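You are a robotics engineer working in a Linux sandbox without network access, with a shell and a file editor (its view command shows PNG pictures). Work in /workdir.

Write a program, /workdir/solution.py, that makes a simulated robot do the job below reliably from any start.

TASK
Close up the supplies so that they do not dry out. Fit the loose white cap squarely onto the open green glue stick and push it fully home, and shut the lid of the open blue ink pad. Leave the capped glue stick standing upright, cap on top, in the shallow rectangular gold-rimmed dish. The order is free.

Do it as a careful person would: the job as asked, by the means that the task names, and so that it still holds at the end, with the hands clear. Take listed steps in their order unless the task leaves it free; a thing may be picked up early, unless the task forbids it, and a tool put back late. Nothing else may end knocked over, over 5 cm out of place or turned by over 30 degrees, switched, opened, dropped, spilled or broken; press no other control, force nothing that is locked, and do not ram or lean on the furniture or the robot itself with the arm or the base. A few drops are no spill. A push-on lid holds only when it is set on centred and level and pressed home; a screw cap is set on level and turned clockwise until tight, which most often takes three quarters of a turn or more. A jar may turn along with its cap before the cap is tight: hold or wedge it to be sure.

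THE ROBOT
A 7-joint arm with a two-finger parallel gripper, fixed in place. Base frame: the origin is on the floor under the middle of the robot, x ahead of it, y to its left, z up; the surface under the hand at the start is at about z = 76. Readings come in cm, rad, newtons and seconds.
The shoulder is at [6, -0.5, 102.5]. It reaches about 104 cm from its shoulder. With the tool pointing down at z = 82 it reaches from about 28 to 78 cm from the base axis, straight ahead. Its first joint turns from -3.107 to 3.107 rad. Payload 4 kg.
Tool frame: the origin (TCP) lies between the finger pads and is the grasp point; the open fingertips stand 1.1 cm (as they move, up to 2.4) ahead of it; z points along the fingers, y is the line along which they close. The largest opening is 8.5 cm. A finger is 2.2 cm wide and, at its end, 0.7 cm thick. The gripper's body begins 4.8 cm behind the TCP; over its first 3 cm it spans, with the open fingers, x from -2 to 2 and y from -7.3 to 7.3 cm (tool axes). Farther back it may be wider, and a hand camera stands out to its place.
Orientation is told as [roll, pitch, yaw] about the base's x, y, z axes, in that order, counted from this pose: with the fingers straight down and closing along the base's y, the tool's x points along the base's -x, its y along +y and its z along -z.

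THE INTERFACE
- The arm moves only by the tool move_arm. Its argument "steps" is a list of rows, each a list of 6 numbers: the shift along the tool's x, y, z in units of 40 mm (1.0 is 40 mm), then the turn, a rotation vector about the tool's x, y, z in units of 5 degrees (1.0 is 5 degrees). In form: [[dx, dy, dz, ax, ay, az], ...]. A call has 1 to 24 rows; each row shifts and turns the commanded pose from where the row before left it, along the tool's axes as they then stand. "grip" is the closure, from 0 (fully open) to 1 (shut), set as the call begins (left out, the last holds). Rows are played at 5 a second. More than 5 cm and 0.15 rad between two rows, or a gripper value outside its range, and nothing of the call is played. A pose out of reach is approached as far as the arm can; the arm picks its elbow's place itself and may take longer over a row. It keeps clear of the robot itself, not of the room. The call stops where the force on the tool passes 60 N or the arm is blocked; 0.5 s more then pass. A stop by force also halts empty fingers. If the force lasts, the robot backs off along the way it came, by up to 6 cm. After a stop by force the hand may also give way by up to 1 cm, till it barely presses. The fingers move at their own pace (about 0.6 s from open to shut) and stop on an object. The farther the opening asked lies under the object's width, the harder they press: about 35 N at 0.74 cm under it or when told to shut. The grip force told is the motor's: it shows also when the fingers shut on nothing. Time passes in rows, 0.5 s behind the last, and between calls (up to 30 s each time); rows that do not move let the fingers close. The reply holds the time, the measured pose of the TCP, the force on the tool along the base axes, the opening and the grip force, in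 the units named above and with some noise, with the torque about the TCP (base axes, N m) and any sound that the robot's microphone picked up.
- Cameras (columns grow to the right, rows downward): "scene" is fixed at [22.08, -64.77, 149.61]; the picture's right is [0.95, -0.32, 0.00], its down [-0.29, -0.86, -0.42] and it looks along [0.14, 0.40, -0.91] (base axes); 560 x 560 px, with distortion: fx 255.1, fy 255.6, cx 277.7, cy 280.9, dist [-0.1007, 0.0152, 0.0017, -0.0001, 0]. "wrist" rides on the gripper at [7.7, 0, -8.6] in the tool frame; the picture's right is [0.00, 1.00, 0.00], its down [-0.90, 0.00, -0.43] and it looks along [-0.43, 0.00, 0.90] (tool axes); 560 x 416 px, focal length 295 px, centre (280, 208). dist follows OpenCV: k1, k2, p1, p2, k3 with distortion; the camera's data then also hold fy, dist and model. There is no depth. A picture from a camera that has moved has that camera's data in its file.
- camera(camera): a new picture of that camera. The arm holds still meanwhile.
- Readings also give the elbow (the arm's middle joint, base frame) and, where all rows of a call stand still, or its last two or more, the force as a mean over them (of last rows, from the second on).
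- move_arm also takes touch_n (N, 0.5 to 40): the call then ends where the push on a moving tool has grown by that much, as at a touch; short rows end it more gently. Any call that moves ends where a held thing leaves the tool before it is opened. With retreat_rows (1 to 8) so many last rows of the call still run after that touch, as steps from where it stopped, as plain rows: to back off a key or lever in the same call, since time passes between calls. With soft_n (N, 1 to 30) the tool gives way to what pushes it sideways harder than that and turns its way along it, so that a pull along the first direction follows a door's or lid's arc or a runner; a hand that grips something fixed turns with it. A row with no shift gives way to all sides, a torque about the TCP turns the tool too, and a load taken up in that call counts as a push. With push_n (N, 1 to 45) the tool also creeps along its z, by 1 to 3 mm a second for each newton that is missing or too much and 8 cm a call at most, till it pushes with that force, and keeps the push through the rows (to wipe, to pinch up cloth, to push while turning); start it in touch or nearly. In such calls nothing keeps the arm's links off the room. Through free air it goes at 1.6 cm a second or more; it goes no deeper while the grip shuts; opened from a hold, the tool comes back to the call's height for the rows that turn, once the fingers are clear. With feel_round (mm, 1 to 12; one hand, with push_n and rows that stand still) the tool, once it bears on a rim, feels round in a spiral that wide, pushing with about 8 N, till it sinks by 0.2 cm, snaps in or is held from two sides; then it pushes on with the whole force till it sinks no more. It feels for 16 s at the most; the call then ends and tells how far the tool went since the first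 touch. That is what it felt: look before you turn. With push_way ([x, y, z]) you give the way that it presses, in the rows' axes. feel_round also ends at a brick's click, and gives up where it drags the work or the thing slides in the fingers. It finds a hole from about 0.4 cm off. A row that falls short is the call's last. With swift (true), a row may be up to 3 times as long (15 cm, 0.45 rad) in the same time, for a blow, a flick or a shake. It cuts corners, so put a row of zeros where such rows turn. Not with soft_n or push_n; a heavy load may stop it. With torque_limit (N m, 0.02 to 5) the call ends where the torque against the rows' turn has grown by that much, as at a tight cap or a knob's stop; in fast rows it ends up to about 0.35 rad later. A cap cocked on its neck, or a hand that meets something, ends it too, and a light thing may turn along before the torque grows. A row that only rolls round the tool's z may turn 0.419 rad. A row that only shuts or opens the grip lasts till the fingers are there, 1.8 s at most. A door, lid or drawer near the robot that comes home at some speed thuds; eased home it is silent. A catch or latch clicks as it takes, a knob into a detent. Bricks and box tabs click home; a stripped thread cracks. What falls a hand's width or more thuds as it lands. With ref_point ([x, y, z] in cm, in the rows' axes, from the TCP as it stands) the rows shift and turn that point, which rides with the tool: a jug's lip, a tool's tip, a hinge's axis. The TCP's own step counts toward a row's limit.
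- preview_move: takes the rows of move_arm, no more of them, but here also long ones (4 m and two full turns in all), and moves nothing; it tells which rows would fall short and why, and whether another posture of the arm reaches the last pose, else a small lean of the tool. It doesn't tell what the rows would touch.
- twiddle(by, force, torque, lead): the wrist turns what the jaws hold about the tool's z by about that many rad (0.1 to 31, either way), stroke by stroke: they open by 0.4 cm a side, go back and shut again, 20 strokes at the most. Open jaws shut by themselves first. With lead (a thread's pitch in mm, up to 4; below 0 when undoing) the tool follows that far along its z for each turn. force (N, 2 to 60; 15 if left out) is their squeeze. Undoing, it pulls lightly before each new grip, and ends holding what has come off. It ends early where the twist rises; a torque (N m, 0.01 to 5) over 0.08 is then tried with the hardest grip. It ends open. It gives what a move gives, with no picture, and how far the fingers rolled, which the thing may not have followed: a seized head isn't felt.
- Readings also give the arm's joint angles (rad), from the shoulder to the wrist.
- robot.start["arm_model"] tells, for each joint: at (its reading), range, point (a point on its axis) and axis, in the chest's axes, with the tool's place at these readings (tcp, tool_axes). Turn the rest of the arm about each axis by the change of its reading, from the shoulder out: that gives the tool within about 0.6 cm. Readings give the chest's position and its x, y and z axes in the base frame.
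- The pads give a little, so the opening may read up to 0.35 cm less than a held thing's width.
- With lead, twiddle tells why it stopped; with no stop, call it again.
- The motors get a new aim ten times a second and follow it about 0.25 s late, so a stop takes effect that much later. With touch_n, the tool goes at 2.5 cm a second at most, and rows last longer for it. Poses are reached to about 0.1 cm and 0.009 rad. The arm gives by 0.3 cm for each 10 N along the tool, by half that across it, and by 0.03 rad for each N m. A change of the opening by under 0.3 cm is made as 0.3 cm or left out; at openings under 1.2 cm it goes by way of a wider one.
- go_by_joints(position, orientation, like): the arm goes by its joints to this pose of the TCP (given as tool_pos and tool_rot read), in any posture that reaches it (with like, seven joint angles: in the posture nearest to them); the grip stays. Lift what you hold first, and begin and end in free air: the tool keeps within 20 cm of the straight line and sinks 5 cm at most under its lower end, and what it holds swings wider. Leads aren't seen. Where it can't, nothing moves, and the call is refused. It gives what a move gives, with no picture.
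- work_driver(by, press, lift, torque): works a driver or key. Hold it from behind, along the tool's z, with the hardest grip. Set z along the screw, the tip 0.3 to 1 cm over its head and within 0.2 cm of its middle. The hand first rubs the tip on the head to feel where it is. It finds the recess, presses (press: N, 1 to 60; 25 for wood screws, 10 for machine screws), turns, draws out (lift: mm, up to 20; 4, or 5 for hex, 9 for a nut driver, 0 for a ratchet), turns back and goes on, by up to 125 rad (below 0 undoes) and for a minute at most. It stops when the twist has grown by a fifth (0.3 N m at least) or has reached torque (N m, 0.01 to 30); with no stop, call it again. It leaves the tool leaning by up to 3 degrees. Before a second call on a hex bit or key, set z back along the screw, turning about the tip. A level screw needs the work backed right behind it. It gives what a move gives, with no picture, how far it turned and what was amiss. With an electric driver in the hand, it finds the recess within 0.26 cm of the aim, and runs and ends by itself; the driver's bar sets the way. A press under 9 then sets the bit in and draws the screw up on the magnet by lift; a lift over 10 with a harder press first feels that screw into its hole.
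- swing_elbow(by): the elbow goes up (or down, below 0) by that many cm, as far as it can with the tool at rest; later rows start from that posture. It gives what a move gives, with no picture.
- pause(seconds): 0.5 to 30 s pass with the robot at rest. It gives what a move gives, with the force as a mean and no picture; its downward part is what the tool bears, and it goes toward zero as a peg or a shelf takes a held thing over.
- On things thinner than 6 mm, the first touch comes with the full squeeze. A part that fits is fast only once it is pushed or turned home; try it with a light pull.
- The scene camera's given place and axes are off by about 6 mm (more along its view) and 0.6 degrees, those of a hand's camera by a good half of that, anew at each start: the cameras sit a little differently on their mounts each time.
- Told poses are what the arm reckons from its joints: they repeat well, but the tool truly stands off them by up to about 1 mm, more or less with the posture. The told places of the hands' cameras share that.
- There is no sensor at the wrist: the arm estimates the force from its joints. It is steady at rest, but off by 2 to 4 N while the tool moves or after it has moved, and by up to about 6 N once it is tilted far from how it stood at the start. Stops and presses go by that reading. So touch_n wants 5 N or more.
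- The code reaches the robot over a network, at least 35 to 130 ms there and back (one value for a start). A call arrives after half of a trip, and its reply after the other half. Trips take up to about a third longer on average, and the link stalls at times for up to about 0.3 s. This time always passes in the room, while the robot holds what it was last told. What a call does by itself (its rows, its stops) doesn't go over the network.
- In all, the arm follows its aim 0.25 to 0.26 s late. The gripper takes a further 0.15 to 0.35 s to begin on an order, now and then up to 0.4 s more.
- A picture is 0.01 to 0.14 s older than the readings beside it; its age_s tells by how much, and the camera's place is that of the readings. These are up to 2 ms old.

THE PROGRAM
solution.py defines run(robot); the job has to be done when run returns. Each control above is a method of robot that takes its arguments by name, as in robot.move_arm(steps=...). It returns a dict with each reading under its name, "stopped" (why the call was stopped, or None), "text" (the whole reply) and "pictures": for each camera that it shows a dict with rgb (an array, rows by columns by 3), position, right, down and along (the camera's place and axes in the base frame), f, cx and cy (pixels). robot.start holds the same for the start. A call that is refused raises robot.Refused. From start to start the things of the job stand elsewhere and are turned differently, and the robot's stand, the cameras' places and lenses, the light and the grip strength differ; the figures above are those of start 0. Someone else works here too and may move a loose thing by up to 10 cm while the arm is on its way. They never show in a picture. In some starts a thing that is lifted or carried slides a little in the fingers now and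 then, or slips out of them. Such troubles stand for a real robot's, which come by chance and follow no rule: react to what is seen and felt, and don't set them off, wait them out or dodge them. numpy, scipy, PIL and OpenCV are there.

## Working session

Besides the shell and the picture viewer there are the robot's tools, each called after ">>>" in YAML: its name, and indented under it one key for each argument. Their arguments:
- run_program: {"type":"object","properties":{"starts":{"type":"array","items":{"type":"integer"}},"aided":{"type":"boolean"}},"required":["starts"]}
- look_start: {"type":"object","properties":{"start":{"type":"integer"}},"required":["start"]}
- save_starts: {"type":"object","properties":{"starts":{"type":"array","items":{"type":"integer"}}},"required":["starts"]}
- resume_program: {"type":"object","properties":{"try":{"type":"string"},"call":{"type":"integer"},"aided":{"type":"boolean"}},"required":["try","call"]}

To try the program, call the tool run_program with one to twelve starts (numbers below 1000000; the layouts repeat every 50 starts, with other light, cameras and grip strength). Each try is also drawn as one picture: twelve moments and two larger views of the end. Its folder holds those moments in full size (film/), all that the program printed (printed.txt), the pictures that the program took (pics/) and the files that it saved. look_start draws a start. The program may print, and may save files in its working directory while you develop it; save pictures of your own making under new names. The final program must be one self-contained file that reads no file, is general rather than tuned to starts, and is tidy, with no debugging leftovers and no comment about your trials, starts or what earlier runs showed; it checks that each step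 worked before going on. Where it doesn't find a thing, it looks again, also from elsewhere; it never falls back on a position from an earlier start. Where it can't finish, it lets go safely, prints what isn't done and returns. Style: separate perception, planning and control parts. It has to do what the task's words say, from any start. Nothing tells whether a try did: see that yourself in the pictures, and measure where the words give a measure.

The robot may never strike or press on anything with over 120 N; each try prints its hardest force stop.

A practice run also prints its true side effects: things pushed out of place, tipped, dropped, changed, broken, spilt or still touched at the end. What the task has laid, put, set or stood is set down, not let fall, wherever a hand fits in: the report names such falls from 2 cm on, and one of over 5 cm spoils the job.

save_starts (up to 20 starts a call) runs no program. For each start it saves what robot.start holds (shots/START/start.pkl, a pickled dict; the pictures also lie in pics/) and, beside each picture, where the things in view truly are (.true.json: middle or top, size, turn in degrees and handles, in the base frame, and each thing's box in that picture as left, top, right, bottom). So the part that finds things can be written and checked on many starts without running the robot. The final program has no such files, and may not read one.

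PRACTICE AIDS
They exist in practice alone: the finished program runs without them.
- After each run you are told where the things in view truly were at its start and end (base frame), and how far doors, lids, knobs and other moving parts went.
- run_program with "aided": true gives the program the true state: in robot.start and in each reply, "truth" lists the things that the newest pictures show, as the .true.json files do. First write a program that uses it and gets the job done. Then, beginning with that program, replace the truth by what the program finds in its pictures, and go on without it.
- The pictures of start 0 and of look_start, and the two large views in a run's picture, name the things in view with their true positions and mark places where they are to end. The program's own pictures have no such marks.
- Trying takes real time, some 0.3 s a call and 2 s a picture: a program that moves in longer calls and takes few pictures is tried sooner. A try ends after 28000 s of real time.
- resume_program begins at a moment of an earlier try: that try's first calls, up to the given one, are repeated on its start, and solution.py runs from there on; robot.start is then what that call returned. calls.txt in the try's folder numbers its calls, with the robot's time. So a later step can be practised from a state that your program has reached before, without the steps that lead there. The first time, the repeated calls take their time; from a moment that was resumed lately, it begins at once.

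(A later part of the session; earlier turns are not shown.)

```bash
class Aim(collections.namedtuple("Aim", "point heading tilt")):
    """A pose of the TCP with level jaws. The camera's side faces `heading`, and the fingers lean
    that way by `tilt` from straight down."""

    @property
    def axes(self):
        x = np.cos(self.tilt) * direction(self.heading) + np.sin(self.tilt) * UP
        z = np.sin(self.tilt) * direction(self.heading) - np.cos(self.tilt) * UP
        return np.column_stack([x, np.cross(z, x), z])

    def shifted(self, by):
        return self._replace(point=self.point + by)

    def raised(self, by):
        return self.shifted(by * UP)

    def backed(self, by):
        return self.shifted(-by * self.axes[:, 2])


# Where a held thing is to rest: the point under its middle, the hand's heading, and the angle by
# which the thing's axis leans from upright toward that heading.
Place = collections.namedtuple("Place", "point heading lean")


def bearing(point):
    return angle_of(point - SHOULDER)


def round_shoulder(angle, radius, z):
    return SHOULDER * FLAT + radius * direction(angle) + z * UP


def survey_ring(angles, radius, z, tilt):
    return [Aim(round_shoulder(angle * DEG, radius, z), angle * DEG, tilt * DEG) for angle in angles]


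FIRST_SURVEY = survey_ring((30, -10, -50), 42.0, 106.0, 30)
NEAR_SURVEY = (survey_ring((-35, 0, 35), 50.0, 106.0, 32) + survey_ring((60, 20, -20, -60), 36, 106, 15))
FAR_SURVEY = survey_ring((-45, -75, -10, 25, 60), 48.0, 108.0, 55)


def reachable(aim):
    """Whether the arm gets there with its elbow up and its joints off their ends."""
    fingers = aim.axes[:, 2]
    wrist = aim.point - WRIST_TO_TCP * fingers - SHOULDER
    span, out = np.linalg.norm(wrist), np.hypot(*wrist[:2])
    if not 27.0 < span < 72.3 or out < 15.0:
        return False
    rise = np.arctan2(wrist[2], out) + np.arccos(
        (UPPER_ARM ** 2 + span ** 2 - FOREARM ** 2) / (2 * UPPER_ARM * span))
    elbow = UPPER_ARM * (np.cos(rise) * direction(angle_of(wrist)) + np.sin(rise) * UP)
    return (wrist - elbow) @ fingers / FOREARM > np.cos(1.95)


def hand_boxes(width):
    """Boxes round the fingers, their links, the gripper's body and the camera, in the tool frame."""
    tip, gap = finger_reach(min(width, HELD_WIDTH)), width / 2
    return np.array([[(-1.1, -gap - 1.4, -2.0), (1.1, gap + 1.4, tip)],
                     [(-2.0, -gap - 3.3, -5.0), (2.0, gap + 3.3, -1.8)],
                     [(-2.0, -7.3, -8.0), (2.0, 7.3, -4.8)],
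                     [(-4.5, -4.5, -WRIST_TO_TCP), (4.5, 4.5, -7.8)],
                     [(2.0, -3.0, -19.0), (10.3, 3.0, -7.0)]])


def solid_points(things):
    """Points that fill the parts of these things, to keep the hand away from."""
    shares = np.linspace(0.0, 1.0, 7)[:, None, None]
    clouds = [np.array([[0.0, 0.0, 0.0]])]
    for part in itertools.chain.from_iterable(thing.parts for thing in things):
        points = part.points[::max(1, len(part.points) // 16)]
        first, second = np.triu_indices(len(points), 1)
        clouds.append((shares * points[first] + (1 - shares) * points[second]).reshape(-1, 3))
    return np.unique(np.round(np.vstack(clouds) / 0.3), axis=0) * 0.3


def clearance(aims, width, obstacles):
    """The least gap between the hand, at any of these aims, and the obstacle points."""
    boxes = hand_boxes(width)
    gaps = []
    for aim in aims:
        local = ((obstacles - aim.point) @ aim.axes)[:, None]
        outside = np.maximum(np.maximum(boxes[:, 0] - local, local - boxes[:, 1]), 0.0)
        gaps.append(np.linalg.norm(outside, axis=2).min())
    return min(gaps)


def ranked(options, width, obstacles):
    """Of (cost, aims, choice) options the choices that are in reach and clear, the best first."""
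    rated = []
    for cost, aims, choice in options:
        if all(reachable(aim) for aim in aims):
            gap = clearance(aims, width, obstacles)
            if gap > 0.4:
                rated.append((cost - min(gap, 2.5), choice))
    return [choice for _, choice in sorted(rated, key=lambda pair: pair[0])]


def headings_round(point, widest, step=15):
    """(cost, heading) pairs to either side of the arm's own direction toward a point."""
    return [(abs(swing) / 90, bearing(point) + swing * DEG)
            for swing in range(-widest, widest + 1, step)]


def lookouts(point, mount):
    """Aims that show the surroundings of a point from different sides, above the fingers."""
    sight = mount.axes @ [0.0, -np.sin(14 * DEG), np.cos(14 * DEG)]
    aims = []
    for tilt, swing in ((45, 0), (-10, 0), (35, 55), (-15, -60), (62, 0), (20, 0)):
        aim = Aim(point, bearing(point) + swing * DEG, tilt * DEG)
        aims.append(aim.shifted(-aim.axes @ (mount.point + 33.0 * sight)))
    return [aim for aim in aims if reachable(aim)]


def route(start, goal, height):
    """Aims that lead up to a height, round the shoulder at the smaller radius, and to the goal."""
    first, last = (np.array([bearing(aim.point), apart(aim.point, SHOULDER), max(aim.point[2], height),
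                             wrap(aim.heading - bearing(aim.point)), aim.tilt])
                   for aim in (start, goal))
    swing = abs(last[0] - first[0])
    inward = min(swing / (30 * DEG), 1.0) * max(max(first[1], last[1]) - max(min(first[1], last[1]), 60), 0)
    count = 2 + int(max(swing, abs(last[3] - first[3])) / (20 * DEG))
    aims = []
    for share in np.linspace(0.0, 1.0, count):
        angle, radius, z, twist, tilt = first + share * (last - first)
        radius -= min(inward * share * (1 - share), max(radius - 55.0, 0.0))
        aims.append(Aim(round_shoulder(angle, radius, z), angle + twist, tilt))
    return aims + [goal]


def grasp_option(cost, point, depth, heading, tilt, table):
    """An option of closing the fingers on a point, `depth` ahead of the TCP."""
    grasp = Aim(point, heading, tilt).backed(depth)
    if point[2] < TABLE_Z + 4.0:
        sides = np.array([-1.0, -0.7, 0.7, 1.0]) * (GRASP_WIDTH / 2 + 0.8)
        cost += 3 * table.clutter(grasp.point + grid((-1, 0, 1), sides, [2.0]) @ grasp.axes.T)
    return cost, [grasp, grasp.backed(4.0), grasp.backed(8.0), grasp.backed(8.0).raised(4.0)], grasp


def placing(held, place):
    """The aim at which a held thing rests at a place."""
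    aim = Aim(np.zeros(3), place.heading,
              wrap(np.arctan2(held.axis[0], -held.axis[2]) - place.lean))
    thing = held._replace(pose=compose(aim, held.pose))
    return aim.shifted(place.point - thing.middle * FLAT - corners(thing.parts)[:, 2].min() * UP)


def held_by(grasp, thing):
    """A thing in the tool frame once the fingers have closed and so centred it."""
    pose = compose(inverse(grasp), thing.pose)
    turned = np.cross(pose.axes[:, 2], pose.axes[:, 2] * [1, 0, 1])
    pose = Pose(pose.point * [1, 0, 1], turn(turned) @ pose.axes)
    return thing._replace(pose=pose)


def lean_of(grasp, thing):
    return np.arctan2(thing.axis @ direction(grasp.heading), thing.axis[2])


def cap_grasps(cap, stick, table, obstacles):
    """Grasps of the standing cap, as steep as will still reach the top of the stick."""
    top = stick.pose.point + (CAP_SEAT + 5.5) * UP
    tilts = [tilt * DEG for tilt in (0, 18, 35, 50)
             if reachable(Aim(top + direction(bearing(top)), bearing(top), tilt * DEG).backed(TIP_GRASP))]
    return ranked([grasp_option(cost + 4 * tilt, cap.middle, TIP_GRASP, heading, tilt, table)
                   for tilt in tilts for cost, heading in headings_round(cap.middle, 105)],
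                  GRASP_WIDTH, obstacles)


def seats(held, stick, obstacles):
    """Places for the held cap on the stick, best where nothing blocks the camera's view."""
    seat = stick.pose.point + CAP_SEAT * UP
    options = []
    for cost, heading in headings_round(seat, 105):
        place = Place(seat, heading, 0.0)
        aim = placing(held, place)
        sight = obstacles[obstacles[:, 2] > TABLE_Z + 3.0]
        blocked = np.any(apart(sight, seat + 3.0 * direction(heading)) < 2.2)
        options.append((cost + 2 * blocked, [aim, aim.raised(4.0)], place))
    return ranked(options, HELD_WIDTH + 1.5, obstacles)


def body_grasps(stick, dish, table, obstacles):
    """Grasps of the standing stick from the side, flat enough to reach out to the dish."""
    point = stick.pose.point + 5.4 * UP
    goal = dish.pose.point + 8.0 * UP
    tilts = [tilt * DEG for tilt in (60, 70)]
    beyond = [not reachable(Aim(goal, bearing(goal), tilt)) for tilt in tilts]
    return ranked([grasp_option(cost + 3 * tilt + 2 * far, point, 0.55, heading, tilt, table)
                   for tilt, far in zip(tilts, beyond) for cost, heading in headings_round(point, 105)],
                  GRASP_WIDTH, obstacles)


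def top_grasps(stick, table, obstacles):
    """Grasps of the standing stick by its cap, from above."""
    point = stick.pose.point + (CAP_SEAT + CAP_LENGTH / 2) * UP
    return ranked([grasp_option(cost + 4 * tilt * DEG, point, TIP_GRASP, heading, tilt * DEG, table)
                   for tilt in (0, 18, 35, 50) for cost, heading in headings_round(point, 105)],
                  GRASP_WIDTH, obstacles)


def righting_grasps(thing, table, obstacles):
    """(grasp, lean) pairs for a fallen thing. Where one turn of the hand can't stand it up, it is
    first laid down again where and how that is possible."""
    if thing.axis[2] < -0.9:
        ways = [(cost, heading, 60 * DEG, -np.pi / 2) for cost, heading in headings_round(thing.middle, 105)]
    else:
        top = angle_of(thing.axis)
        ways = [(0.1 * abs(tilt + 26), top, tilt * DEG, 0.0) for tilt in (-30, -24, -18)]
        for heading, lean in ((top, np.pi / 2), (top + np.pi, -np.pi / 2)):
            twist = abs(wrap(heading - bearing(thing.middle)))
            ways += [(6 + twist + tilt / 20, heading, tilt * DEG, lean) for tilt in (0, 20, 40, 55)]
    options = []
    for cost, heading, tilt, lean in ways:
        cost, aims, grasp = grasp_option(cost, thing.middle, TIP_GRASP, heading, tilt, table)
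        options.append((cost, aims, (grasp, lean)))
    return ranked(options, GRASP_WIDTH, obstacles)


def handy_places(held, lean, origin, table, anchors, obstacles):
    """Places on the bare table at an easy reach. A lying thing is laid across the arm's direction."""
    points, room = table.free_places(anchors)
    costs = abs(apart(points, SHOULDER) - 52) / 8 + apart(points, origin) / 15 - np.minimum(room, 7) / 2
    options = []
    for index in np.argsort(costs)[:12]:
        point = points[index]
        if apart(obstacles, point).min() > 6.0:
            for cost, heading in headings_round(point, 90, 180 if lean else 45):
                place = Place(point, heading, lean)
                aim = placing(held, place)
                options.append((costs[index] + cost, [aim, aim.backed(6.0), aim.raised(8.0)], place))
    return ranked(options, GRASP_WIDTH, obstacles)


def dish_places(held, points, obstacles):
    options = []
    for rank, point in enumerate(points):
        for cost, heading in headings_round(point, 30):
            place = Place(point, heading, 0.0)
            aim = placing(held, place)
            options.append((rank + cost, [aim, aim.raised(3.0)], place))
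    return ranked(options, GRASP_WIDTH, obstacles)


def lid_strokes(pad, obstacles):
    """Strokes in which the shut fingertips come down behind the lid and follow it over its hinge."""
    along, ahead = pad.pose.axes[:, 0], pad.pose.axes[:, 1]
    hinge = pad.pose.point + pad.pose.axes @ HINGE
    tips = grid((-1.1, 1.1), (-0.7, 0.7), [finger_reach(0.0)])

    def on_lid(hand, angle, gap):
        outward = np.cos(angle) * ahead + np.sin(angle) * UP
        normal = np.cos(angle) * UP - np.sin(angle) * ahead
        leading = min(tips @ hand.axes.T, key=lambda tip: tip @ normal)
        return hand.shifted(6.0 * outward + (LID_THICKNESS + gap) * normal - leading)

    options = []
    lid = solid_points([pad])
    for swing, tilt, side in grid(range(-135, 181, 45), (35, 15), (0.0, -2.5, 2.5)):
        hand = Aim(hinge + side * along, angle_of(ahead) + swing * DEG, tilt * DEG)
        behind = on_lid(hand, LID_ANGLE, 2.0)
        stroke = [behind.raised(6.0), behind]
        stroke += [on_lid(hand, angle, 0.05) for angle in np.linspace(LID_ANGLE, 0.0, 12)]
        twist = abs(wrap(hand.heading - bearing(hinge)))
        if clearance(stroke[:2], 0.0, lid) > 0.2:
            options.append((abs(swing) / 80 + twist ** 2 / 2 + abs(side) / 8 - tilt / 60, stroke, stroke))
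    return ranked(options, 0.0, obstacles)


E
cat > d_control.py <<'E'
# ------------------------------------------------------------------------------------------------
# Control
# ------------------------------------------------------------------------------------------------

HANGING = np.diag([-1.0, 1.0, -1.0])  # the tool's axes at zero roll, pitch and yaw
HARD_GRIP = 0.8
TOUCH = 6.0
GREATEST_PRESS = 20.0


class Setback(Exception):
    """A step did not go as planned, and the scene has to be looked at anew."""


def rows_between(start, end, step, swing):
    """Rows of move_arm that lead from one pose to another in even steps."""
    shift, rotation = end.point - start.point, rotation_between(start, end)
    count = int(max(np.linalg.norm(shift) / step, np.linalg.norm(rotation) / swing)) + 1
    rows = []
    for index in range(count):
        axes = start.axes @ turn(rotation * index / count)
        rows.append([*(axes.T @ shift / count / 4.0).tolist(), *(rotation / count / (5 * DEG)).tolist()])
    return rows


class Arm:
    """Moves the tool to aims and keeps the newest readings."""
    REST = [0.0] * 6

    def __init__(self, robot):
        self.robot = robot
        self.reading = robot.start
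        self.target = self.pose  # the commanded pose, from which rows count
        self.loaded = False
        self.heard = ""

    @property
    def pose(self):
        axes = Rotation.from_euler("xyz", self.reading["tool_rot"]).as_matrix() @ HANGING
        return Pose(np.array(self.reading["tool_pos"], float), axes)

    @property
    def aim(self):
        x, y, z = self.target.axes.T
        return Aim(self.target.point, angle_of(np.cross(y, UP)), np.arctan2(x[2], -z[2]))

    @property
    def width(self):
        return self.reading["width"]

    @property
    def load(self):
        """The upward force on the tool."""
        return self.reading.get("mean force", self.reading["wrist_force"])[2]

    @property
    def holds(self):
        return abs(self.width - HELD_WIDTH) < 0.5 and self.reading["finger_force"] > 3.0

    def play(self, rows, **options):
        """Play rows; whether they all ran."""
        for start in range(0, len(rows), 24):
            self.reading = self.robot.move_arm(steps=rows[start:start + 24], **options)
            self.heard += str(self.reading.get("heard", ""))
            if self.reading["stopped"]:
                self.reading = self.robot.move_arm(steps=[self.REST] * 3)
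                self.target = self.pose
                return False
        return True

    def rows(self, aims, step, swing):
        pairs = zip([self.target, *aims], aims)
        return [row for start, end in pairs for row in rows_between(start, end, step, swing)]

    def can_follow(self, aims):
        return "would fall short" not in self.robot.preview_move(steps=self.rows(aims, 200.0, 4.0))

    def push(self, aims, step=3.0, **options):
        """Follow aims that may lead into contact; whether the rows ran to their end."""
        rows = self.rows(aims, step, 0.12) + [self.REST] * 2
        self.target = aims[-1]
        finished = self.play(rows, **options)
        if self.loaded and not self.holds:
            raise Setback("what was held has slipped out")
        return finished

    def move(self, aims, step=3.0, **options):
        """Follow aims through free air."""
        for _ in range(2):
            if not self.push(aims, step, **options):
                raise Setback("the hand met something on its way")
            error = max(np.linalg.norm(self.pose.point - self.target.point),
                        20 * np.linalg.norm(rotation_between(self.pose, self.target)))
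            if error < 0.2:
                return
            self.target, aims = self.pose, aims[-1:]
            if error > 2.0:
                break
        if error > 0.6:
            raise Setback("the arm fell short of its aim")

    def unwind(self, aim):
        """Go to an aim high over the table, with the elbow up and the wrist untwisted."""
        self.reading = self.robot.go_by_joints(
            position=aim.point.tolist(),
            orientation=Rotation.from_matrix(aim.axes @ HANGING).as_euler("xyz").tolist(),
            like=[float(aim.heading), 0.0, 0.0, 2.0, 0.0, 0.7, 0.0])
        self.play([self.REST] * 2)
        self.target = self.pose

    def open(self, width):
        self.loaded = False
        self.play([self.REST], grip=1 - width / FULL_WIDTH)

    def grasp(self):
        self.play([self.REST], grip=HARD_GRIP)
        self.play([self.REST] * 2)
        self.loaded = self.holds
        if not self.loaded:
            raise Setback("the fingers closed on nothing")


class Job:
    """The steps of the task. Each looks before it acts and checks its result afterwards."""

    def __init__(self, robot):
        self.robot = robot
        self.arm = Arm(robot)
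        self.table = TableMap()
        self.wood = self.mount = None
        self.seen = {}  # the things by name, as last seen
        self.anchors = {}  # where they were first seen
        self.held = self.held_name = self.held_from = None
        self.cap_home = self.stick_stored = self.pad_shut = False

    # Looking

    def picture(self):
        return self.robot.camera(camera="wrist")["pictures"]["wrist"]

    def view_of(self, picture, tool):
        camera = compose(tool, self.mount)
        cover = moved(hand_shape(self.arm.width), tool)
        if self.held:
            self.held = fit_in_hand(View(picture, camera, self.wood), tool, self.held)
            cover += moved(self.held.parts, tool)
        view = View(picture, camera, self.wood, cover)
        self.table.update(view)
        return view

    def look(self):
        return self.view_of(self.picture(), self.arm.pose)

    def note(self, name, thing):
        self.seen[name] = thing
        self.anchors.setdefault(name, thing.middle)
        return thing

    def floor_at(self, point):
        inside = "dish" in self.seen and in_dish(point, self.seen["dish"])
        return TABLE_Z + DISH_FLOOR * inside

    def spot(self, name, views, near=SHOULDER, radius=110.0):
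        """The best sighting of a thing in these views, or None."""
        floor = self.floor_at(near) if name in ("stick", "cap") else TABLE_Z
        found = []
        for view, model in itertools.product(views, MODELS[name]):
            for thing in search(view, model, floor, near, radius):
                on_stick = name == "cap" and "stick" in self.seen and overlaps(view, thing, self.seen["stick"])
                if thing.quality > LEAST_QUALITY[name] and not on_stick:
                    found.append(thing)
        return best_of(found)

    def inspect(self, name, near):
        """Look round a point from up to two sides; the thing if it is there, and the last view."""
        for aim in lookouts(near, self.mount)[:2]:
            if self.arm.can_follow(self.way_to(aim)):
                self.travel(aim)
                view = self.look()
                thing = self.spot(name, [view], near, 17.0)
                if thing:
                    return self.note(name, thing), view
        return None, None

    def sweep(self, name):
        """Yield each likely sighting of a thing while the camera passes over the whole table."""
        for aim in FAR_SURVEY + NEAR_SURVEY if name == "dish" else NEAR_SURVEY + FAR_SURVEY:
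            self.travel(aim)
            thing = self.spot(name, [self.look()])
            if thing:
                yield thing

    def locate(self, name):
        """Get a close look at a thing: first where it was last seen, then wherever it shows."""
        last = [self.seen.pop(name)] if name in self.seen else []
        for guess in itertools.chain(last, self.sweep(name)):
            thing, view = self.inspect(name, guess.middle)
            if thing:
                return thing, view
        raise Setback(f"the {name} is nowhere to be seen")

    def recheck(self, name, leeway):
        """Measure a thing again from where the hand is; None if it is not where it was."""
        known = self.seen[name]
        thing = fit(self.look(), model_of(name, known), known.pose, leeway)
        there = thing.quality > 0.8 * LEAST_QUALITY[name] and apart(thing.middle, known.middle) < leeway
        return self.note(name, thing) if there else None

    def survey(self):
        """Calibrate the wrist camera and get a first look at the things."""
        start = self.robot.start["pictures"]["wrist"]
        told = compose(inverse(self.arm.pose), Pose(np.array(start["position"]), np.column_stack(
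            [start["right"], start["down"], start["along"]])))
        ring = FIRST_SURVEY if bearing(self.arm.pose.point) > FIRST_SURVEY[1].heading else FIRST_SURVEY[::-1]
        self.arm.unwind(ring[0])
        shots = []
        for aim in ring:
            self.travel(aim, FULL_WIDTH)
            shots.append((self.picture(), self.arm.pose))
        pictures = [picture for picture, _ in shots]
        self.wood = wood_colour(pictures)
        self.mount = find_mount(pictures, told, self.wood, self.arm.width)
        if self.mount is None:
            raise Setback("the fingers don't show clearly enough to calibrate the camera")
        views = [self.view_of(*shot) for shot in shots]
        for name in MODELS:
            thing = self.spot(name, views) or next(self.sweep(name), None)
            if thing:
                self.note(name, thing)

    # Moving and handling

    def obstacles(self, *but):
        return solid_points([thing for name, thing in self.seen.items() if name not in but])

    def way_to(self, goal):
        start = self.arm.aim
        if apart(start.point, goal.point) < 1.5 and np.linalg.norm(rotation_between(start, goal)) < 0.2:
            return [goal]
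        hang = 2.7
        if self.held:
            hang = max(hang, *(-(corners(self.held.parts) @ aim.axes[2]).min() for aim in (start, goal)))
        nothing_tall = self.held_name == "stick" and self.pad_shut
        return route(start, goal, hang + (ABOVE_CLUTTER if nothing_tall else ABOVE_TALL_THINGS))

    def travel(self, goal, width=None):
        options = {} if width is None else {"grip": 1 - width / FULL_WIDTH}
        self.arm.move(self.way_to(goal), 2.5 if self.held else 3.5, **options)

    def first_feasible(self, choices, aims_of, purpose):
        """The first of the planned choices whose aims the arm confirms that it can follow."""
        for choice in choices[:10]:
            first, *rest = aims_of(choice)
            if self.arm.can_follow(self.way_to(first) + rest):
                return choice
        raise Setback(f"there is no clear way to {purpose}")

    def choose_grasp(self, grasps, name):
        return self.first_feasible(grasps, lambda grasp: [grasp.backed(8.0), grasp], f"take the {name}")

    def choose_place(self, places):
        def aims_of(place):
            aim = placing(self.held, place)
            return [aim.raised(2.5), aim]
        return self.first_feasible(places, aims_of, f"put the {self.held_name} in its place")

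    def pick(self, name, grasp):
        """Close in on a thing in stages, measuring it at each, and take it."""
        thing = self.seen[name]
        self.travel(grasp.backed(8.0), GRASP_WIDTH)
        for gap, leeway in ((4.0, 1.5), (0.0, 0.6)):
            before, thing = thing, self.recheck(name, leeway)
            if not thing:
                raise Setback(f"the {name} is no longer where it was")
            point = compose(thing.pose, compose(inverse(before.pose), grasp)).point
            veer = angle_of(thing.pose.axes[:, 1]) - angle_of(before.pose.axes[:, 1])
            grasp = Aim(point, grasp.heading + wrap(veer), grasp.tilt)
            self.arm.move([grasp.backed(gap)], 1.0, touch_n=TOUCH + 2)
        tool = self.arm.pose
        self.arm.grasp()
        self.held, self.held_name = held_by(tool, thing), name
        self.held_from = Place(thing.middle * FLAT + self.floor_at(thing.middle) * UP,
                               grasp.heading, lean_of(grasp, thing))

    def held_in_room(self):
        return self.held._replace(pose=compose(self.arm.pose, self.held.pose))

    def lower_onto(self, place):
        """Lower the held thing till it touches; whether it now rests squarely at the place."""
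        for _ in range(3):
            before = self.held.pose
            self.travel(placing(self.held, place).raised(2.2))
            self.look()
            if self.held.pose is before:
                break
        aim = placing(self.held, place)
        touched = not self.arm.push([aim.raised(-1.2)], 0.25, touch_n=TOUCH)
        self.look()
        thing = self.held_in_room()
        height = corners(thing.parts)[:, 2].min() - place.point[2]
        askew = abs(wrap(placing(self.held, place).tilt - self.arm.aim.tilt))
        return touched and height < 0.45 and askew < 4 * DEG

    def let_go(self):
        self.seen[self.held_name] = self.held_in_room()
        self.held = self.held_name = None
        self.arm.open(GRASP_WIDTH + 0.5)
        self.arm.move([self.arm.aim.backed(6.0)], 1.5)

    def set_down(self, places):
        """Set the held thing down at the first of these places that takes it."""
        for place in places:
            if self.lower_onto(place):
                return self.let_go()
            self.arm.move([self.arm.aim.raised(2.2)], 1.0)
        raise Setback(f"the {self.held_name} finds no firm footing")

    def handy_places(self, lean):
        return handy_places(self.held, lean, self.arm.pose.point, self.table,
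                            list(self.anchors.values()), self.obstacles(self.held_name))

    def free_hand(self):
        """After a setback: put back what is still held, and draw the hand away."""
        if self.held and self.arm.holds:
            self.arm.move([self.arm.aim.raised(2.2)], 1.0)
            self.set_down([self.held_from, self.held_from, *self.handy_places(self.held_from.lean)[:2]])
            return
        if self.held:
            fallen = self.held_in_room()
            drop = (fallen.middle[2] - TABLE_Z - 1.5) * UP
            self.seen[self.held_name] = fallen._replace(pose=Pose(fallen.pose.point - drop, fallen.pose.axes))
            self.held = self.held_name = None
        self.arm.loaded = False
        if self.arm.pose.point[2] < ABOVE_TALL_THINGS + 2.7:
            if self.arm.width > 1.0:
                self.arm.open(max(GRASP_WIDTH, min(self.arm.width, FULL_WIDTH)))
            self.arm.push([self.arm.aim.backed(4.0)], 1.5)

    # The steps of the task

    def shut_lid(self):
        pad, _ = self.locate("pad")
        stroke = self.first_feasible(lid_strokes(pad, self.obstacles("pad")), lambda aims: aims[::3], "shut the lid")
        self.travel(stroke[0], 0.0)
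        if not self.recheck("pad", 0.8):
            raise Setback("the pad is no longer where it was")
        self.arm.move(stroke[1:2], 1.0, touch_n=TOUCH + 2)
        self.arm.push(stroke[2:], 1.0, touch_n=2 * TOUCH)
        self.arm.push([self.arm.aim.raised(-1.5)], 0.3, touch_n=TOUCH + 1)
        self.arm.move([self.arm.aim.raised(3.0)], 1.5)
        self.check_lid()

    def check_lid(self):
        self.pad_shut = False
        for aim in lookouts(self.seen["pad"].middle, self.mount)[:2]:
            self.travel(aim, FULL_WIDTH)
            pad = shut_pad(self.look(), self.seen["pad"])
            if pad:
                self.note("pad", pad)
                self.pad_shut = True
                return
        raise Setback("the lid is not seen to be shut")

    def hover_over_stick(self):
        """Bring the held cap above the stick, wherever that now stands; its seat there."""
        for _ in range(3):
            stick = self.seen["stick"]
            if not stick.upright:
                break
            seat = self.choose_place(seats(self.held, stick, self.obstacles("stick", "cap")))
            self.travel(placing(self.held, seat).raised(4.0).shifted(-1.2 * direction(seat.heading)))
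            stick = self.recheck("stick", 1.5)
            if stick:
                return seat._replace(point=stick.pose.point + CAP_SEAT * UP)
            self.locate("stick")
        raise Setback("the stick does not stand ready for its cap")

    def centre_cap(self, seat):
        """Line the cap up just over the glue, by one picture of both; the aim that seats it."""
        gap = GLUE_TOP - CAP_SEAT + 0.7
        correction = np.zeros(3)
        for _ in range(4):
            before = self.held.pose
            aim = placing(self.held, seat).shifted(correction)
            self.arm.move([aim.raised(gap)], 1.0)
            stick = refine(self.look(), OPEN_STICK, self.seen["stick"].pose, [0.3, 0.3, 0, 0, 0, 0])
            if stick.quality < 0.45:
                return None
            if self.held.pose is before:
                offset = (stick.pose.point - self.held_in_room().pose.point) * FLAT
                correction += offset
                if np.linalg.norm(offset) < 0.1:
                    return aim.shifted(offset)
        return None

    def press_home(self, aim):
        """Push the held cap down to its seat till it snaps; whether it then lifts the stick."""
        if self.arm.push([aim.raised(0.7)], 0.35, touch_n=TOUCH):
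            unloaded, self.arm.heard = self.arm.load, ""
            for depth in np.arange(0.2, 1.7, 0.2):
                self.arm.push([aim.raised(-depth)], 0.35)
                if "snap" in self.arm.heard or self.arm.load - unloaded > GREATEST_PRESS:
                    break
        self.arm.move([aim.raised(2.0)], 0.7)
        view = self.look()
        return stick_hangs_from(view, self.held_in_room().pose)

    def finish_capping(self, seat):
        """Note that the held cap is home, and put the stick that hangs from it back."""
        self.cap_home = True
        self.seen.pop("cap", None)
        foot = compose(self.held.pose, Pose(-CAP_SEAT * UP, np.eye(3)))
        self.held, self.held_name = Thing(CAPPED_STICK, foot, 1.0), "stick"
        self.held_from = seat._replace(point=seat.point - CAP_SEAT * UP)
        self.set_down([self.held_from] * 2)

    def fit_cap(self):
        """Take the standing cap and press it onto the stick."""
        grasps = cap_grasps(self.seen["cap"], self.seen["stick"], self.table, self.obstacles("cap"))
        self.pick("cap", self.choose_grasp(grasps, "cap"))
        taken = self.held
        for _ in range(3):
            seat = self.hover_over_stick()
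            if np.linalg.norm(self.held.middle - taken.middle) > 0.7:
                raise Setback("the cap has slid too far in the fingers to be pressed")
            aim = self.centre_cap(seat)
            if aim and self.press_home(aim):
                return self.finish_capping(seat)
        raise Setback("the cap does not go home")

    def take_by_cap(self):
        grasps = top_grasps(self.seen["stick"], self.table, self.obstacles("stick", "cap"))
        self.pick("stick", self.choose_grasp(grasps, "stick"))

    def press_loose_cap(self):
        """Press home a cap that sits on the stick but was not felt to be fast."""
        self.take_by_cap()
        seat = self.held_from._replace(point=self.held_from.point + CAP_SEAT * UP)
        self.held = Thing(CAP, compose(self.held.pose, Pose(CAP_SEAT * UP, np.eye(3))), 1.0)
        self.held_name, self.held_from = "cap", seat
        if not self.press_home(self.arm.aim):
            raise Setback("the cap does not go home")
        self.finish_capping(seat)

    def stand_up(self, name):
        choices = righting_grasps(self.seen[name], self.table, self.obstacles(name))
        grasp, lean = self.first_feasible(
            choices, lambda choice: [choice[0].backed(8.0), choice[0]], f"take the fallen {name}")
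        self.pick(name, grasp)
        self.set_down([self.choose_place(self.handy_places(lean))] * 2)

    def carry_to_dish(self):
        if "dish" not in self.seen:
            self.locate("dish")
        grasps = body_grasps(self.seen["stick"], self.seen["dish"], self.table, self.obstacles("stick"))
        if not grasps:
            self.take_by_cap()
            return self.set_down([self.choose_place(self.handy_places(0.0))] * 2)
        self.pick("stick", self.choose_grasp(grasps, "stick"))
        for _ in range(3):
            dish, view = self.locate("dish")
            places = dish_places(self.held, places_in_dish(view, dish), self.obstacles("stick", "dish"))
            place = self.choose_place(places)
            self.travel(placing(self.held, place).raised(2.2))
            rim = refine(self.look(), DISH, dish.pose, [0.3, 0.3, 0.0, 0.0, 0.0, 0.02])
            if rim.quality > 0.4:
                others = [other for other in places if apart(other.point, place.point) > 1.0]
                return self.set_down([place, place, *others[:1]])
        raise Setback("the dish does not stay in its place")

    def next_stick_step(self):
        """Look at the stick and take the one step that its state calls for."""
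        stick, _ = self.locate("stick")
        capped = stick.shape is CAPPED_STICK
        self.cap_home = self.cap_home and capped
        if not stick.upright:
            self.stand_up("stick")
        elif not capped:
            cap, _ = self.locate("cap")
            if cap.upright:
                self.fit_cap()
            else:
                self.stand_up("cap")
        elif not self.cap_home:
            self.press_loose_cap()
        elif self.floor_at(stick.middle) > TABLE_Z and in_dish(stick.middle, self.locate("dish")[0]):
            self.stick_stored = True
        else:
            self.carry_to_dish()

    def repeat(self, step, done, setbacks):
        """Repeat a step till its end is reached or it has met too many setbacks."""
        for _ in range(4 * setbacks):
            if done() or setbacks == 0:
                return
            try:
                if self.held:
                    self.free_hand()
                step()
            except (Setback, self.robot.Refused) as setback:
                print(f"Setback: {setback}.")
                setbacks -= 1
                self.tidy_up()

    def tidy_up(self):
        try:
            self.free_hand()
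        except (Setback, self.robot.Refused) as setback:
            print(f"Setback: {setback}.")

    def do(self):
        self.repeat(self.survey, lambda: self.mount is not None, 3)
        if self.mount is not None:
            self.repeat(self.shut_lid, lambda: self.pad_shut, 2)
            self.repeat(self.next_stick_step, lambda: self.stick_stored, 8)
            self.repeat(self.shut_lid, lambda: self.pad_shut, 3)


def run(robot):
    job = Job(robot)
    job.do()
    goals = {"the ink pad is not shut": job.pad_shut, "the cap is not home": job.cap_home,
             "the glue stick does not stand in the dish": job.stick_stored}
    undone = [goal for goal, reached in goals.items() if not reached]
    print("Not done: " + "; ".join(undone) + "." if undone else "Done.")
E
cat > ../dev.py <<'E'


# ---- development wrapper ----
import time, traceback, functools, builtins, pickle, os
_LOG = open('log.txt', 'w')
def L(*a): builtins.print(*a, file=_LOG, flush=True)
_run = run
TN = {'stick': 'glue stick', 'cap': 'glue stick cap', 'pad': 'blue ink pad', 'dish': 'gold-rimmed dish'}
class Spy:
    def __init__(s, robot): s._r = robot; s.truth = {}; s.n = 0; s.t = 0; s.npic = 0; s._upd(robot.start)
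    def _upd(s, d):
        for t in d.get('truth') or []: s.truth[t['name']] = t
        s.t = d.get('time_s', s.t)
    def __getattr__(s, k):
        f = getattr(s._r, k)
        if k in ('start', 'Refused'): return f
        def call(**kw):
            d = f(**kw); s.n += 1; s._upd(d)
            if k == 'camera': s.npic += 1
            elif k == 'preview_move':
                if 'would fall short' in d: L('    preview', d['would fall short'][:150])
            else:
                L('    #%d %s n=%d' % (s.n, k[:4], len(kw.get('steps', []))), {a: (round(b, 2) if isinstance(b, float) else b) for a, b in kw.items() if a in ('grip', 'touch_n')} or '', d['tool_pos'], 'F', d['wrist_force'], 'w', d['width'], d['finger_force'], 'q', np.round(d['joint angles'], 1).tolist(), 't', d['time_s'], d['stopped'] or '', d.get('heard') or '')
            return d
        return call
def _desc(t): return '%s q%.2f mid %s ax %s' % ({id(CAP): 'cap', id(OPEN_STICK): 'open', id(CAPPED_STICK): 'capped', id(OPEN_PAD): 'openpad', id(SHUT_PAD): 'shutpad', id(DISH): 'dish'}[id(t.shape)], t.quality, t.middle.round(2), t.axis.round(2))
def _truth(job, name):
    t = job.robot.truth.get(TN[name]); return '' if not t else 'TRUE %s tilt %s' % (t['centre'], t.get('tilt'))
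SHOTS = []
def instrument():
    for n in ('survey', 'shut_lid', 'check_lid', 'fit_cap', 'stand_up', 'carry_to_dish', 'press_loose_cap', 'pick', 'locate', 'lower_onto', 'let_go', 'free_hand', 'hover_over_stick', 'centre_cap', 'press_home', 'recheck', 'take_by_cap'):
        def wrapf(f, n=n):
            def g(self, *a):
                L('>', n, *[x for x in a if isinstance(x, str)])
                try: r = f(self, *a)
                except Exception as e: L('< %s raised %r' % (n, e)); raise
                if n in ('lower_onto', 'press_home') or (r is None and n in ('centre_cap', 'recheck')): L('< %s %s' % (n, r))
                return r
            return g
        if hasattr(Job, n): setattr(Job, n, wrapf(getattr(Job, n)))
    note = Job.note
    def note2(self, name, thing): L('  note', name, _desc(thing), _truth(self, name)); return note(self, name, thing)
    Job.note = note2
    view_of = Job.view_of
    def view2(self, picture, tool):
        b = self.held; v = view_of(self, picture, tool)
        SHOTS.append(dict(picture=picture, tool=tool, width=self.arm.width, wood=self.wood, mount=self.mount, truth=dict(self.robot.truth), held=None if not b else (self.held_name, tuple(b.pose)), n=self.robot.n))
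        SHOTS[-1]['tool'] = tuple(tool); SHOTS[-1]['mount'] = tuple(self.mount)
        L('  shot', len(SHOTS) - 1, ('held ' + _desc(self.held_in_room()) + (' SLID' if self.held.pose is not b.pose else '') + ' ' + _truth(self, self.held_name)) if b else '')
        return v
    Job.view_of = view2
def run(robot):
    instrument(); spy = Spy(robot); t0 = time.process_time()
    if 'scenario' in globals(): scenario(spy)
    try: _run(spy)
    except Exception: L(traceback.format_exc()); builtins.print(traceback.format_exc()[-800:])
    finally:
        pickle.dump(SHOTS, open('shots.pkl', 'wb')); builtins.print('t=%.0f calls=%d pics=%d cpu=%.0f' % (spy.t, spy.n, spy.npic, time.process_time() - t0))
E
cat > ../mk.sh <<'E'
#!/bin/sh
cd /workdir; cat src/a_geometry.py src/b_perception.py src/c_planning.py src/d_control.py > main.py
if [ "$1" = final ]; then cp main.py solution.py; else cat main.py dev.py $1 > solution.py; fi
python -c "import ast;ast.parse(open('solution.py').read())"; wc -l main.py
E
chmod +x ../mk.sh; ../mk.sh; python -m pyflakes ../main.py 2>&1 | head; grep -h "mean force" /workdir/runs/00[5-8]*/printed.txt | head -2 | cut -c1-600; df -h /workdir | tail -1; du -sh /workdir/runs
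```

```text
1322 main.py
python3.13: No module named pyflakes
[0, 0, 0, 0, 0, 0] 1 {} {'stopped': None, 'tool_pos': [65.45, -24.75, 85.66], 'wrist_force': [-0.8, 0.0, 9.4], 'mean force': [-0.8, 0.03, 9.33], 'moment': [0.03, 0.12, 0.0], 'width': 2.64, 'finger_force': 34.2}
[0, 0, 0.04, 0, 0, 0] 4 {} {'stopped': None, 'tool_pos': [65.45, -24.73, 85.59], 'wrist_force': [-1.4, 0.2, 9.5], 'mean force': [-1.49, 0.2, 9.39], 'moment': [-0.01, 0.05, 0.01], 'width': 2.64, 'finger_force': 33.5, 'heard': 'snap'}
/dev/vda        252G  2.2G   79G   3% /
723M	/workdir/runs
```

>>> run_program:
  starts: [3]
  aided: true

```text
start 3: the program ran to its end; ended at 55 s after 15 calls; force stops 0; side effects: none; picture: runs/012_start3/film.png
truly, at the start (base frame, cm): glue stick middle [45.1, -16.5, 80.1], turned -149.0 degrees; blue ink pad lid middle [64.6, -41.5, 80.5], turned to 110.1 degrees (shut 0.0, open 150.0); gold-rimmed dish middle [35.2, -85.9, 77.1], turned 135.0 degrees; glue stick cap middle [55.9, -30.4, 77.3], turned 135.0 degrees
truly, at the end (base frame, cm): glue stick middle [45.1, -16.5, 80.1], turned -149.0 degrees; blue ink pad lid middle [64.6, -41.5, 80.5], turned to 110.1 degrees (shut 0.0, open 150.0); gold-rimmed dish middle [35.2, -85.9, 77.1], turned 135.0 degrees; white chipboard tag middle [26.9, -35.4, 76.1], turned 126.0 degrees; brown chipboard tag middle [33.9, -42.4, 76.1], turned 142.0 degrees; memories stamp middle [19.1, -44.5, 77.5], turned 130.0 degrees; red marker cap middle [44.2, -47.0, 76.8], turned 121.0 degrees; hello stamp middle [26.2, -51.6, 77.5], turned 139.0 degrees; red marker middle [48.8, -44.4, 76.8], turned 121.0 degrees; crepe glue eraser middle [12.7, -33.9, 76.5], turned 147.0 degrees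; glue stick cap middle [55.9, -30.4, 77.3], turned 135.0 degrees; pencil middle [33.9, -59.4, 76.4], turned -137.0 degrees; gold button middle [46.8, -59.0, 76.8], turned -106.0 degrees; red ink pad lid middle [6.5, -48.7, 77.6], turned to -0.0 degrees (shut 0.0, open 150.0); gold button middle [51.1, -57.6, 76.8], turned -157.0 degrees; red ink pad middle [6.4, -48.8, 76.7], turned 135.0 degrees
truly, parts that move: blue ink pad lid turns from 0 (shut) to 150 (open) degrees: 110.1 at the start, 110.1 to 110.1 on the way, 110.1 at the end; red ink pad lid turns from 0 (shut) to 150 (open) degrees: -0 at the start, -0 to -0 on the way, -0 at the end
Setback: the arm fell short of its aim.
Setback: the arm fell short of its aim.
Setback: the arm fell short of its aim.
Not done: the ink pad is not shut; the cap is not home; the glue stick does not stand in the dish.
t=55 calls=15 pics=0 cpu=0
```

```bash
cd /workdir; cat runs/012_start3/log.txt | head -80; cat mk.sh; cat dev.py
```

```text
> survey
    #1 go_b n=0  [33.03, -32.15, 106.05] F [1.3, -0.8, 0.0] w 8.53 0.0 q [-0.8, -0.1, 0.0, 2.0, 0.0, 0.7, -0.0] t 8.9  
    #2 move n=2  [33.03, -32.16, 106.04] F [1.4, -0.9, 0.1] w 8.53 0.1 q [-0.8, -0.1, 0.0, 2.0, 0.0, 0.7, -0.0] t 9.8  
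    #3 move n=24 {'grip': 0.0} [32.96, -32.17, 106.04] F [0.2, -1.8, -0.7] w 8.53 0.1 q [-0.8, 0.6, 0.1, 1.0, 0.1, 2.0, -2.8] t 15.4  
    #4 move n=24 {'grip': 0.0} [32.93, -32.09, 105.86] F [1.4, -1.3, 0.1] w 8.53 0.0 q [-0.6, 0.7, 0.7, 1.0, -0.4, 2.0, -3.1] t 17.2  
    #5 move n=9 {'grip': 0.0} [32.76, -31.99, 105.66] F [-0.1, -2.7, -1.6] w 8.53 0.0 q [-0.6, 0.7, 0.8, 1.1, -0.5, 2.0, -3.1] t 18.0  
< survey raised Setback('the arm fell short of its aim')
> free_hand
> survey
    #6 go_b n=0  [33.03, -32.21, 106.0] F [2.0, 0.4, 0.1] w 8.53 0.1 q [-0.9, -0.1, -0.0, 2.0, -0.0, 0.7, 0.0] t 27.5  
    #7 move n=2  [33.02, -32.22, 106.0] F [2.0, 0.4, 0.1] w 8.53 0.1 q [-0.9, -0.1, -0.0, 2.0, -0.0, 0.7, 0.0] t 28.5  
    #8 move n=24 {'grip': 0.0} [33.01, -32.19, 106.05] F [1.3, -1.0, -1.5] w 8.53 0.0 q [-0.7, 0.7, 0.1, 1.0, 0.1, 2.0, -2.8] t 34.1  
    #9 move n=24 {'grip': 0.0} [32.86, -32.13, 105.78] F [1.5, -0.4, -0.6] w 8.53 0.1 q [-0.6, 0.7, 0.7, 1.0, -0.4, 2.0, -3.1] t 36.0  
    #10 move n=9 {'grip': 0.0} [32.76, -31.98, 105.74] F [2.2, 0.0, -0.5] w 8.53 0.2 q [-0.6, 0.7, 0.8, 1.1, -0.5, 2.1, -3.1] t 36.8  
< survey raised Setback('the arm fell short of its aim')
> free_hand
> survey
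    #11 go_b n=0  [32.96, -32.14, 106.01] F [1.2, -0.8, 1.0] w 8.53 0.1 q [-0.9, -0.1, -0.0, 2.0, -0.0, 0.7, 0.0] t 46.4  
    #12 move n=2  [32.96, -32.15, 106.0] F [1.2, -0.9, 1.0] w 8.53 0.2 q [-0.9, -0.1, -0.0, 2.0, -0.0, 0.7, 0.0] t 47.3  
    #13 move n=24 {'grip': 0.0} [33.01, -32.15, 106.05] F [1.5, -0.6, -0.7] w 8.53 0.0 q [-1.0, 0.7, -0.1, 1.0, -0.1, 2.0, 2.8] t 52.9  
    #14 move n=24 {'grip': 0.0} [32.95, -32.07, 105.92] F [1.1, -1.8, 0.0] w 8.53 0.0 q [-1.1, 0.7, -0.7, 1.0, 0.4, 2.0, 3.1] t 54.6  
    #15 move n=9 {'grip': 0.0} [32.87, -31.99, 105.74] F [-1.0, -1.0, -0.5] w 8.53 0.0 q [-1.1, 0.8, -0.8, 1.0, 0.5, 2.0, 3.1] t 55.4  
< survey raised Setback('the arm fell short of its aim')
> free_hand
#!/bin/sh
cd /workdir; cat src/a_geometry.py src/b_perception.py src/c_planning.py src/d_control.py > main.py
if [ "$1" = final ]; then cp main.py solution.py; else cat main.py dev.py $1 > solution.py; fi
python -c "import ast;ast.parse(open('solution.py').read())"; wc -l main.py


# ---- development wrapper ----
import time, traceback, functools, builtins, pickle, os
_LOG = open('log.txt', 'w')
def L(*a): builtins.print(*a, file=_LOG, flush=True)
_run = run
TN = {'stick': 'glue stick', 'cap': 'glue stick cap', 'pad': 'blue ink pad', 'dish': 'gold-rimmed dish'}
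class Spy:
    def __init__(s, robot): s._r = robot; s.truth = {}; s.n = 0; s.t = 0; s.npic = 0; s._upd(robot.start)
    def _upd(s, d):
        for t in d.get('truth') or []: s.truth[t['name']] = t
        s.t = d.get('time_s', s.t)
    def __getattr__(s, k):
        f = getattr(s._r, k)
        if k in ('start', 'Refused'): return f
        def call(**kw):
            d = f(**kw); s.n += 1; s._upd(d)
            if k == 'camera': s.npic += 1
            elif k == 'preview_move':
                if 'would fall short' in d: L('    preview', d['would fall short'][:150])
            else:
                L('    #%d %s n=%d' % (s.n, k[:4], len(kw.get('steps', []))), {a: (round(b, 2) if isinstance(b, float) else b) for a, b in kw.items() if a in ('grip', 'touch_n')} or '', d['tool_pos'], 'F', d['wrist_force'], 'w', d['width'], d['finger_force'], 'q', np.round(d['joint angles'], 1).tolist(), 't', d['time_s'], d['stopped'] or '', d.get('heard') or '')
            return d
        return call
def _desc(t): return '%s q%.2f mid %s ax %s' % ({id(CAP): 'cap', id(OPEN_STICK): 'open', id(CAPPED_STICK): 'capped', id(OPEN_PAD): 'openpad', id(SHUT_PAD): 'shutpad', id(DISH): 'dish'}[id(t.shape)], t.quality, t.middle.round(2), t.axis.round(2))
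def _truth(job, name):
    t = job.robot.truth.get(TN[name]); return '' if not t else 'TRUE %s tilt %s' % (t['centre'], t.get('tilt'))
SHOTS = []
def instrument():
    for n in ('survey', 'shut_lid', 'check_lid', 'fit_cap', 'stand_up', 'carry_to_dish', 'press_loose_cap', 'pick', 'locate', 'lower_onto', 'let_go', 'free_hand', 'hover_over_stick', 'centre_cap', 'press_home', 'recheck', 'take_by_cap'):
        def wrapf(f, n=n):
            def g(self, *a):
                L('>', n, *[x for x in a if isinstance(x, str)])
                try: r = f(self, *a)
                except Exception as e: L('< %s raised %r' % (n, e)); raise
                if n in ('lower_onto', 'press_home') or (r is None and n in ('centre_cap', 'recheck')): L('< %s %s' % (n, r))
                return r
            return g
        if hasattr(Job, n): setattr(Job, n, wrapf(getattr(Job, n)))
    note = Job.note
    def note2(self, name, thing): L('  note', name, _desc(thing), _truth(self, name)); return note(self, name, thing)
    Job.note = note2
    view_of = Job.view_of
    def view2(self, picture, tool):
        b = self.held; v = view_of(self, picture, tool)
        SHOTS.append(dict(picture=picture, tool=tool, width=self.arm.width, wood=self.wood, mount=self.mount, truth=dict(self.robot.truth), held=None if not b else (self.held_name, tuple(b.pose)), n=self.robot.n))
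        SHOTS[-1]['tool'] = tuple(tool); SHOTS[-1]['mount'] = tuple(self.mount)
        L('  shot', len(SHOTS) - 1, ('held ' + _desc(self.held_in_room()) + (' SLID' if self.held.pose is not b.pose else '') + ' ' + _truth(self, self.held_name)) if b else '')
        return v
    Job.view_of = view2
def run(robot):
    instrument(); spy = Spy(robot); t0 = time.process_time()
    if 'scenario' in globals(): scenario(spy)
    try: _run(spy)
    except Exception: L(traceback.format_exc()); builtins.print(traceback.format_exc()[-800:])
    finally:
        pickle.dump(SHOTS, open('shots.pkl', 'wb')); builtins.print('t=%.0f calls=%d pics=%d cpu=%.0f' % (spy.t, spy.n, spy.npic, time.process_time() - t0))
```

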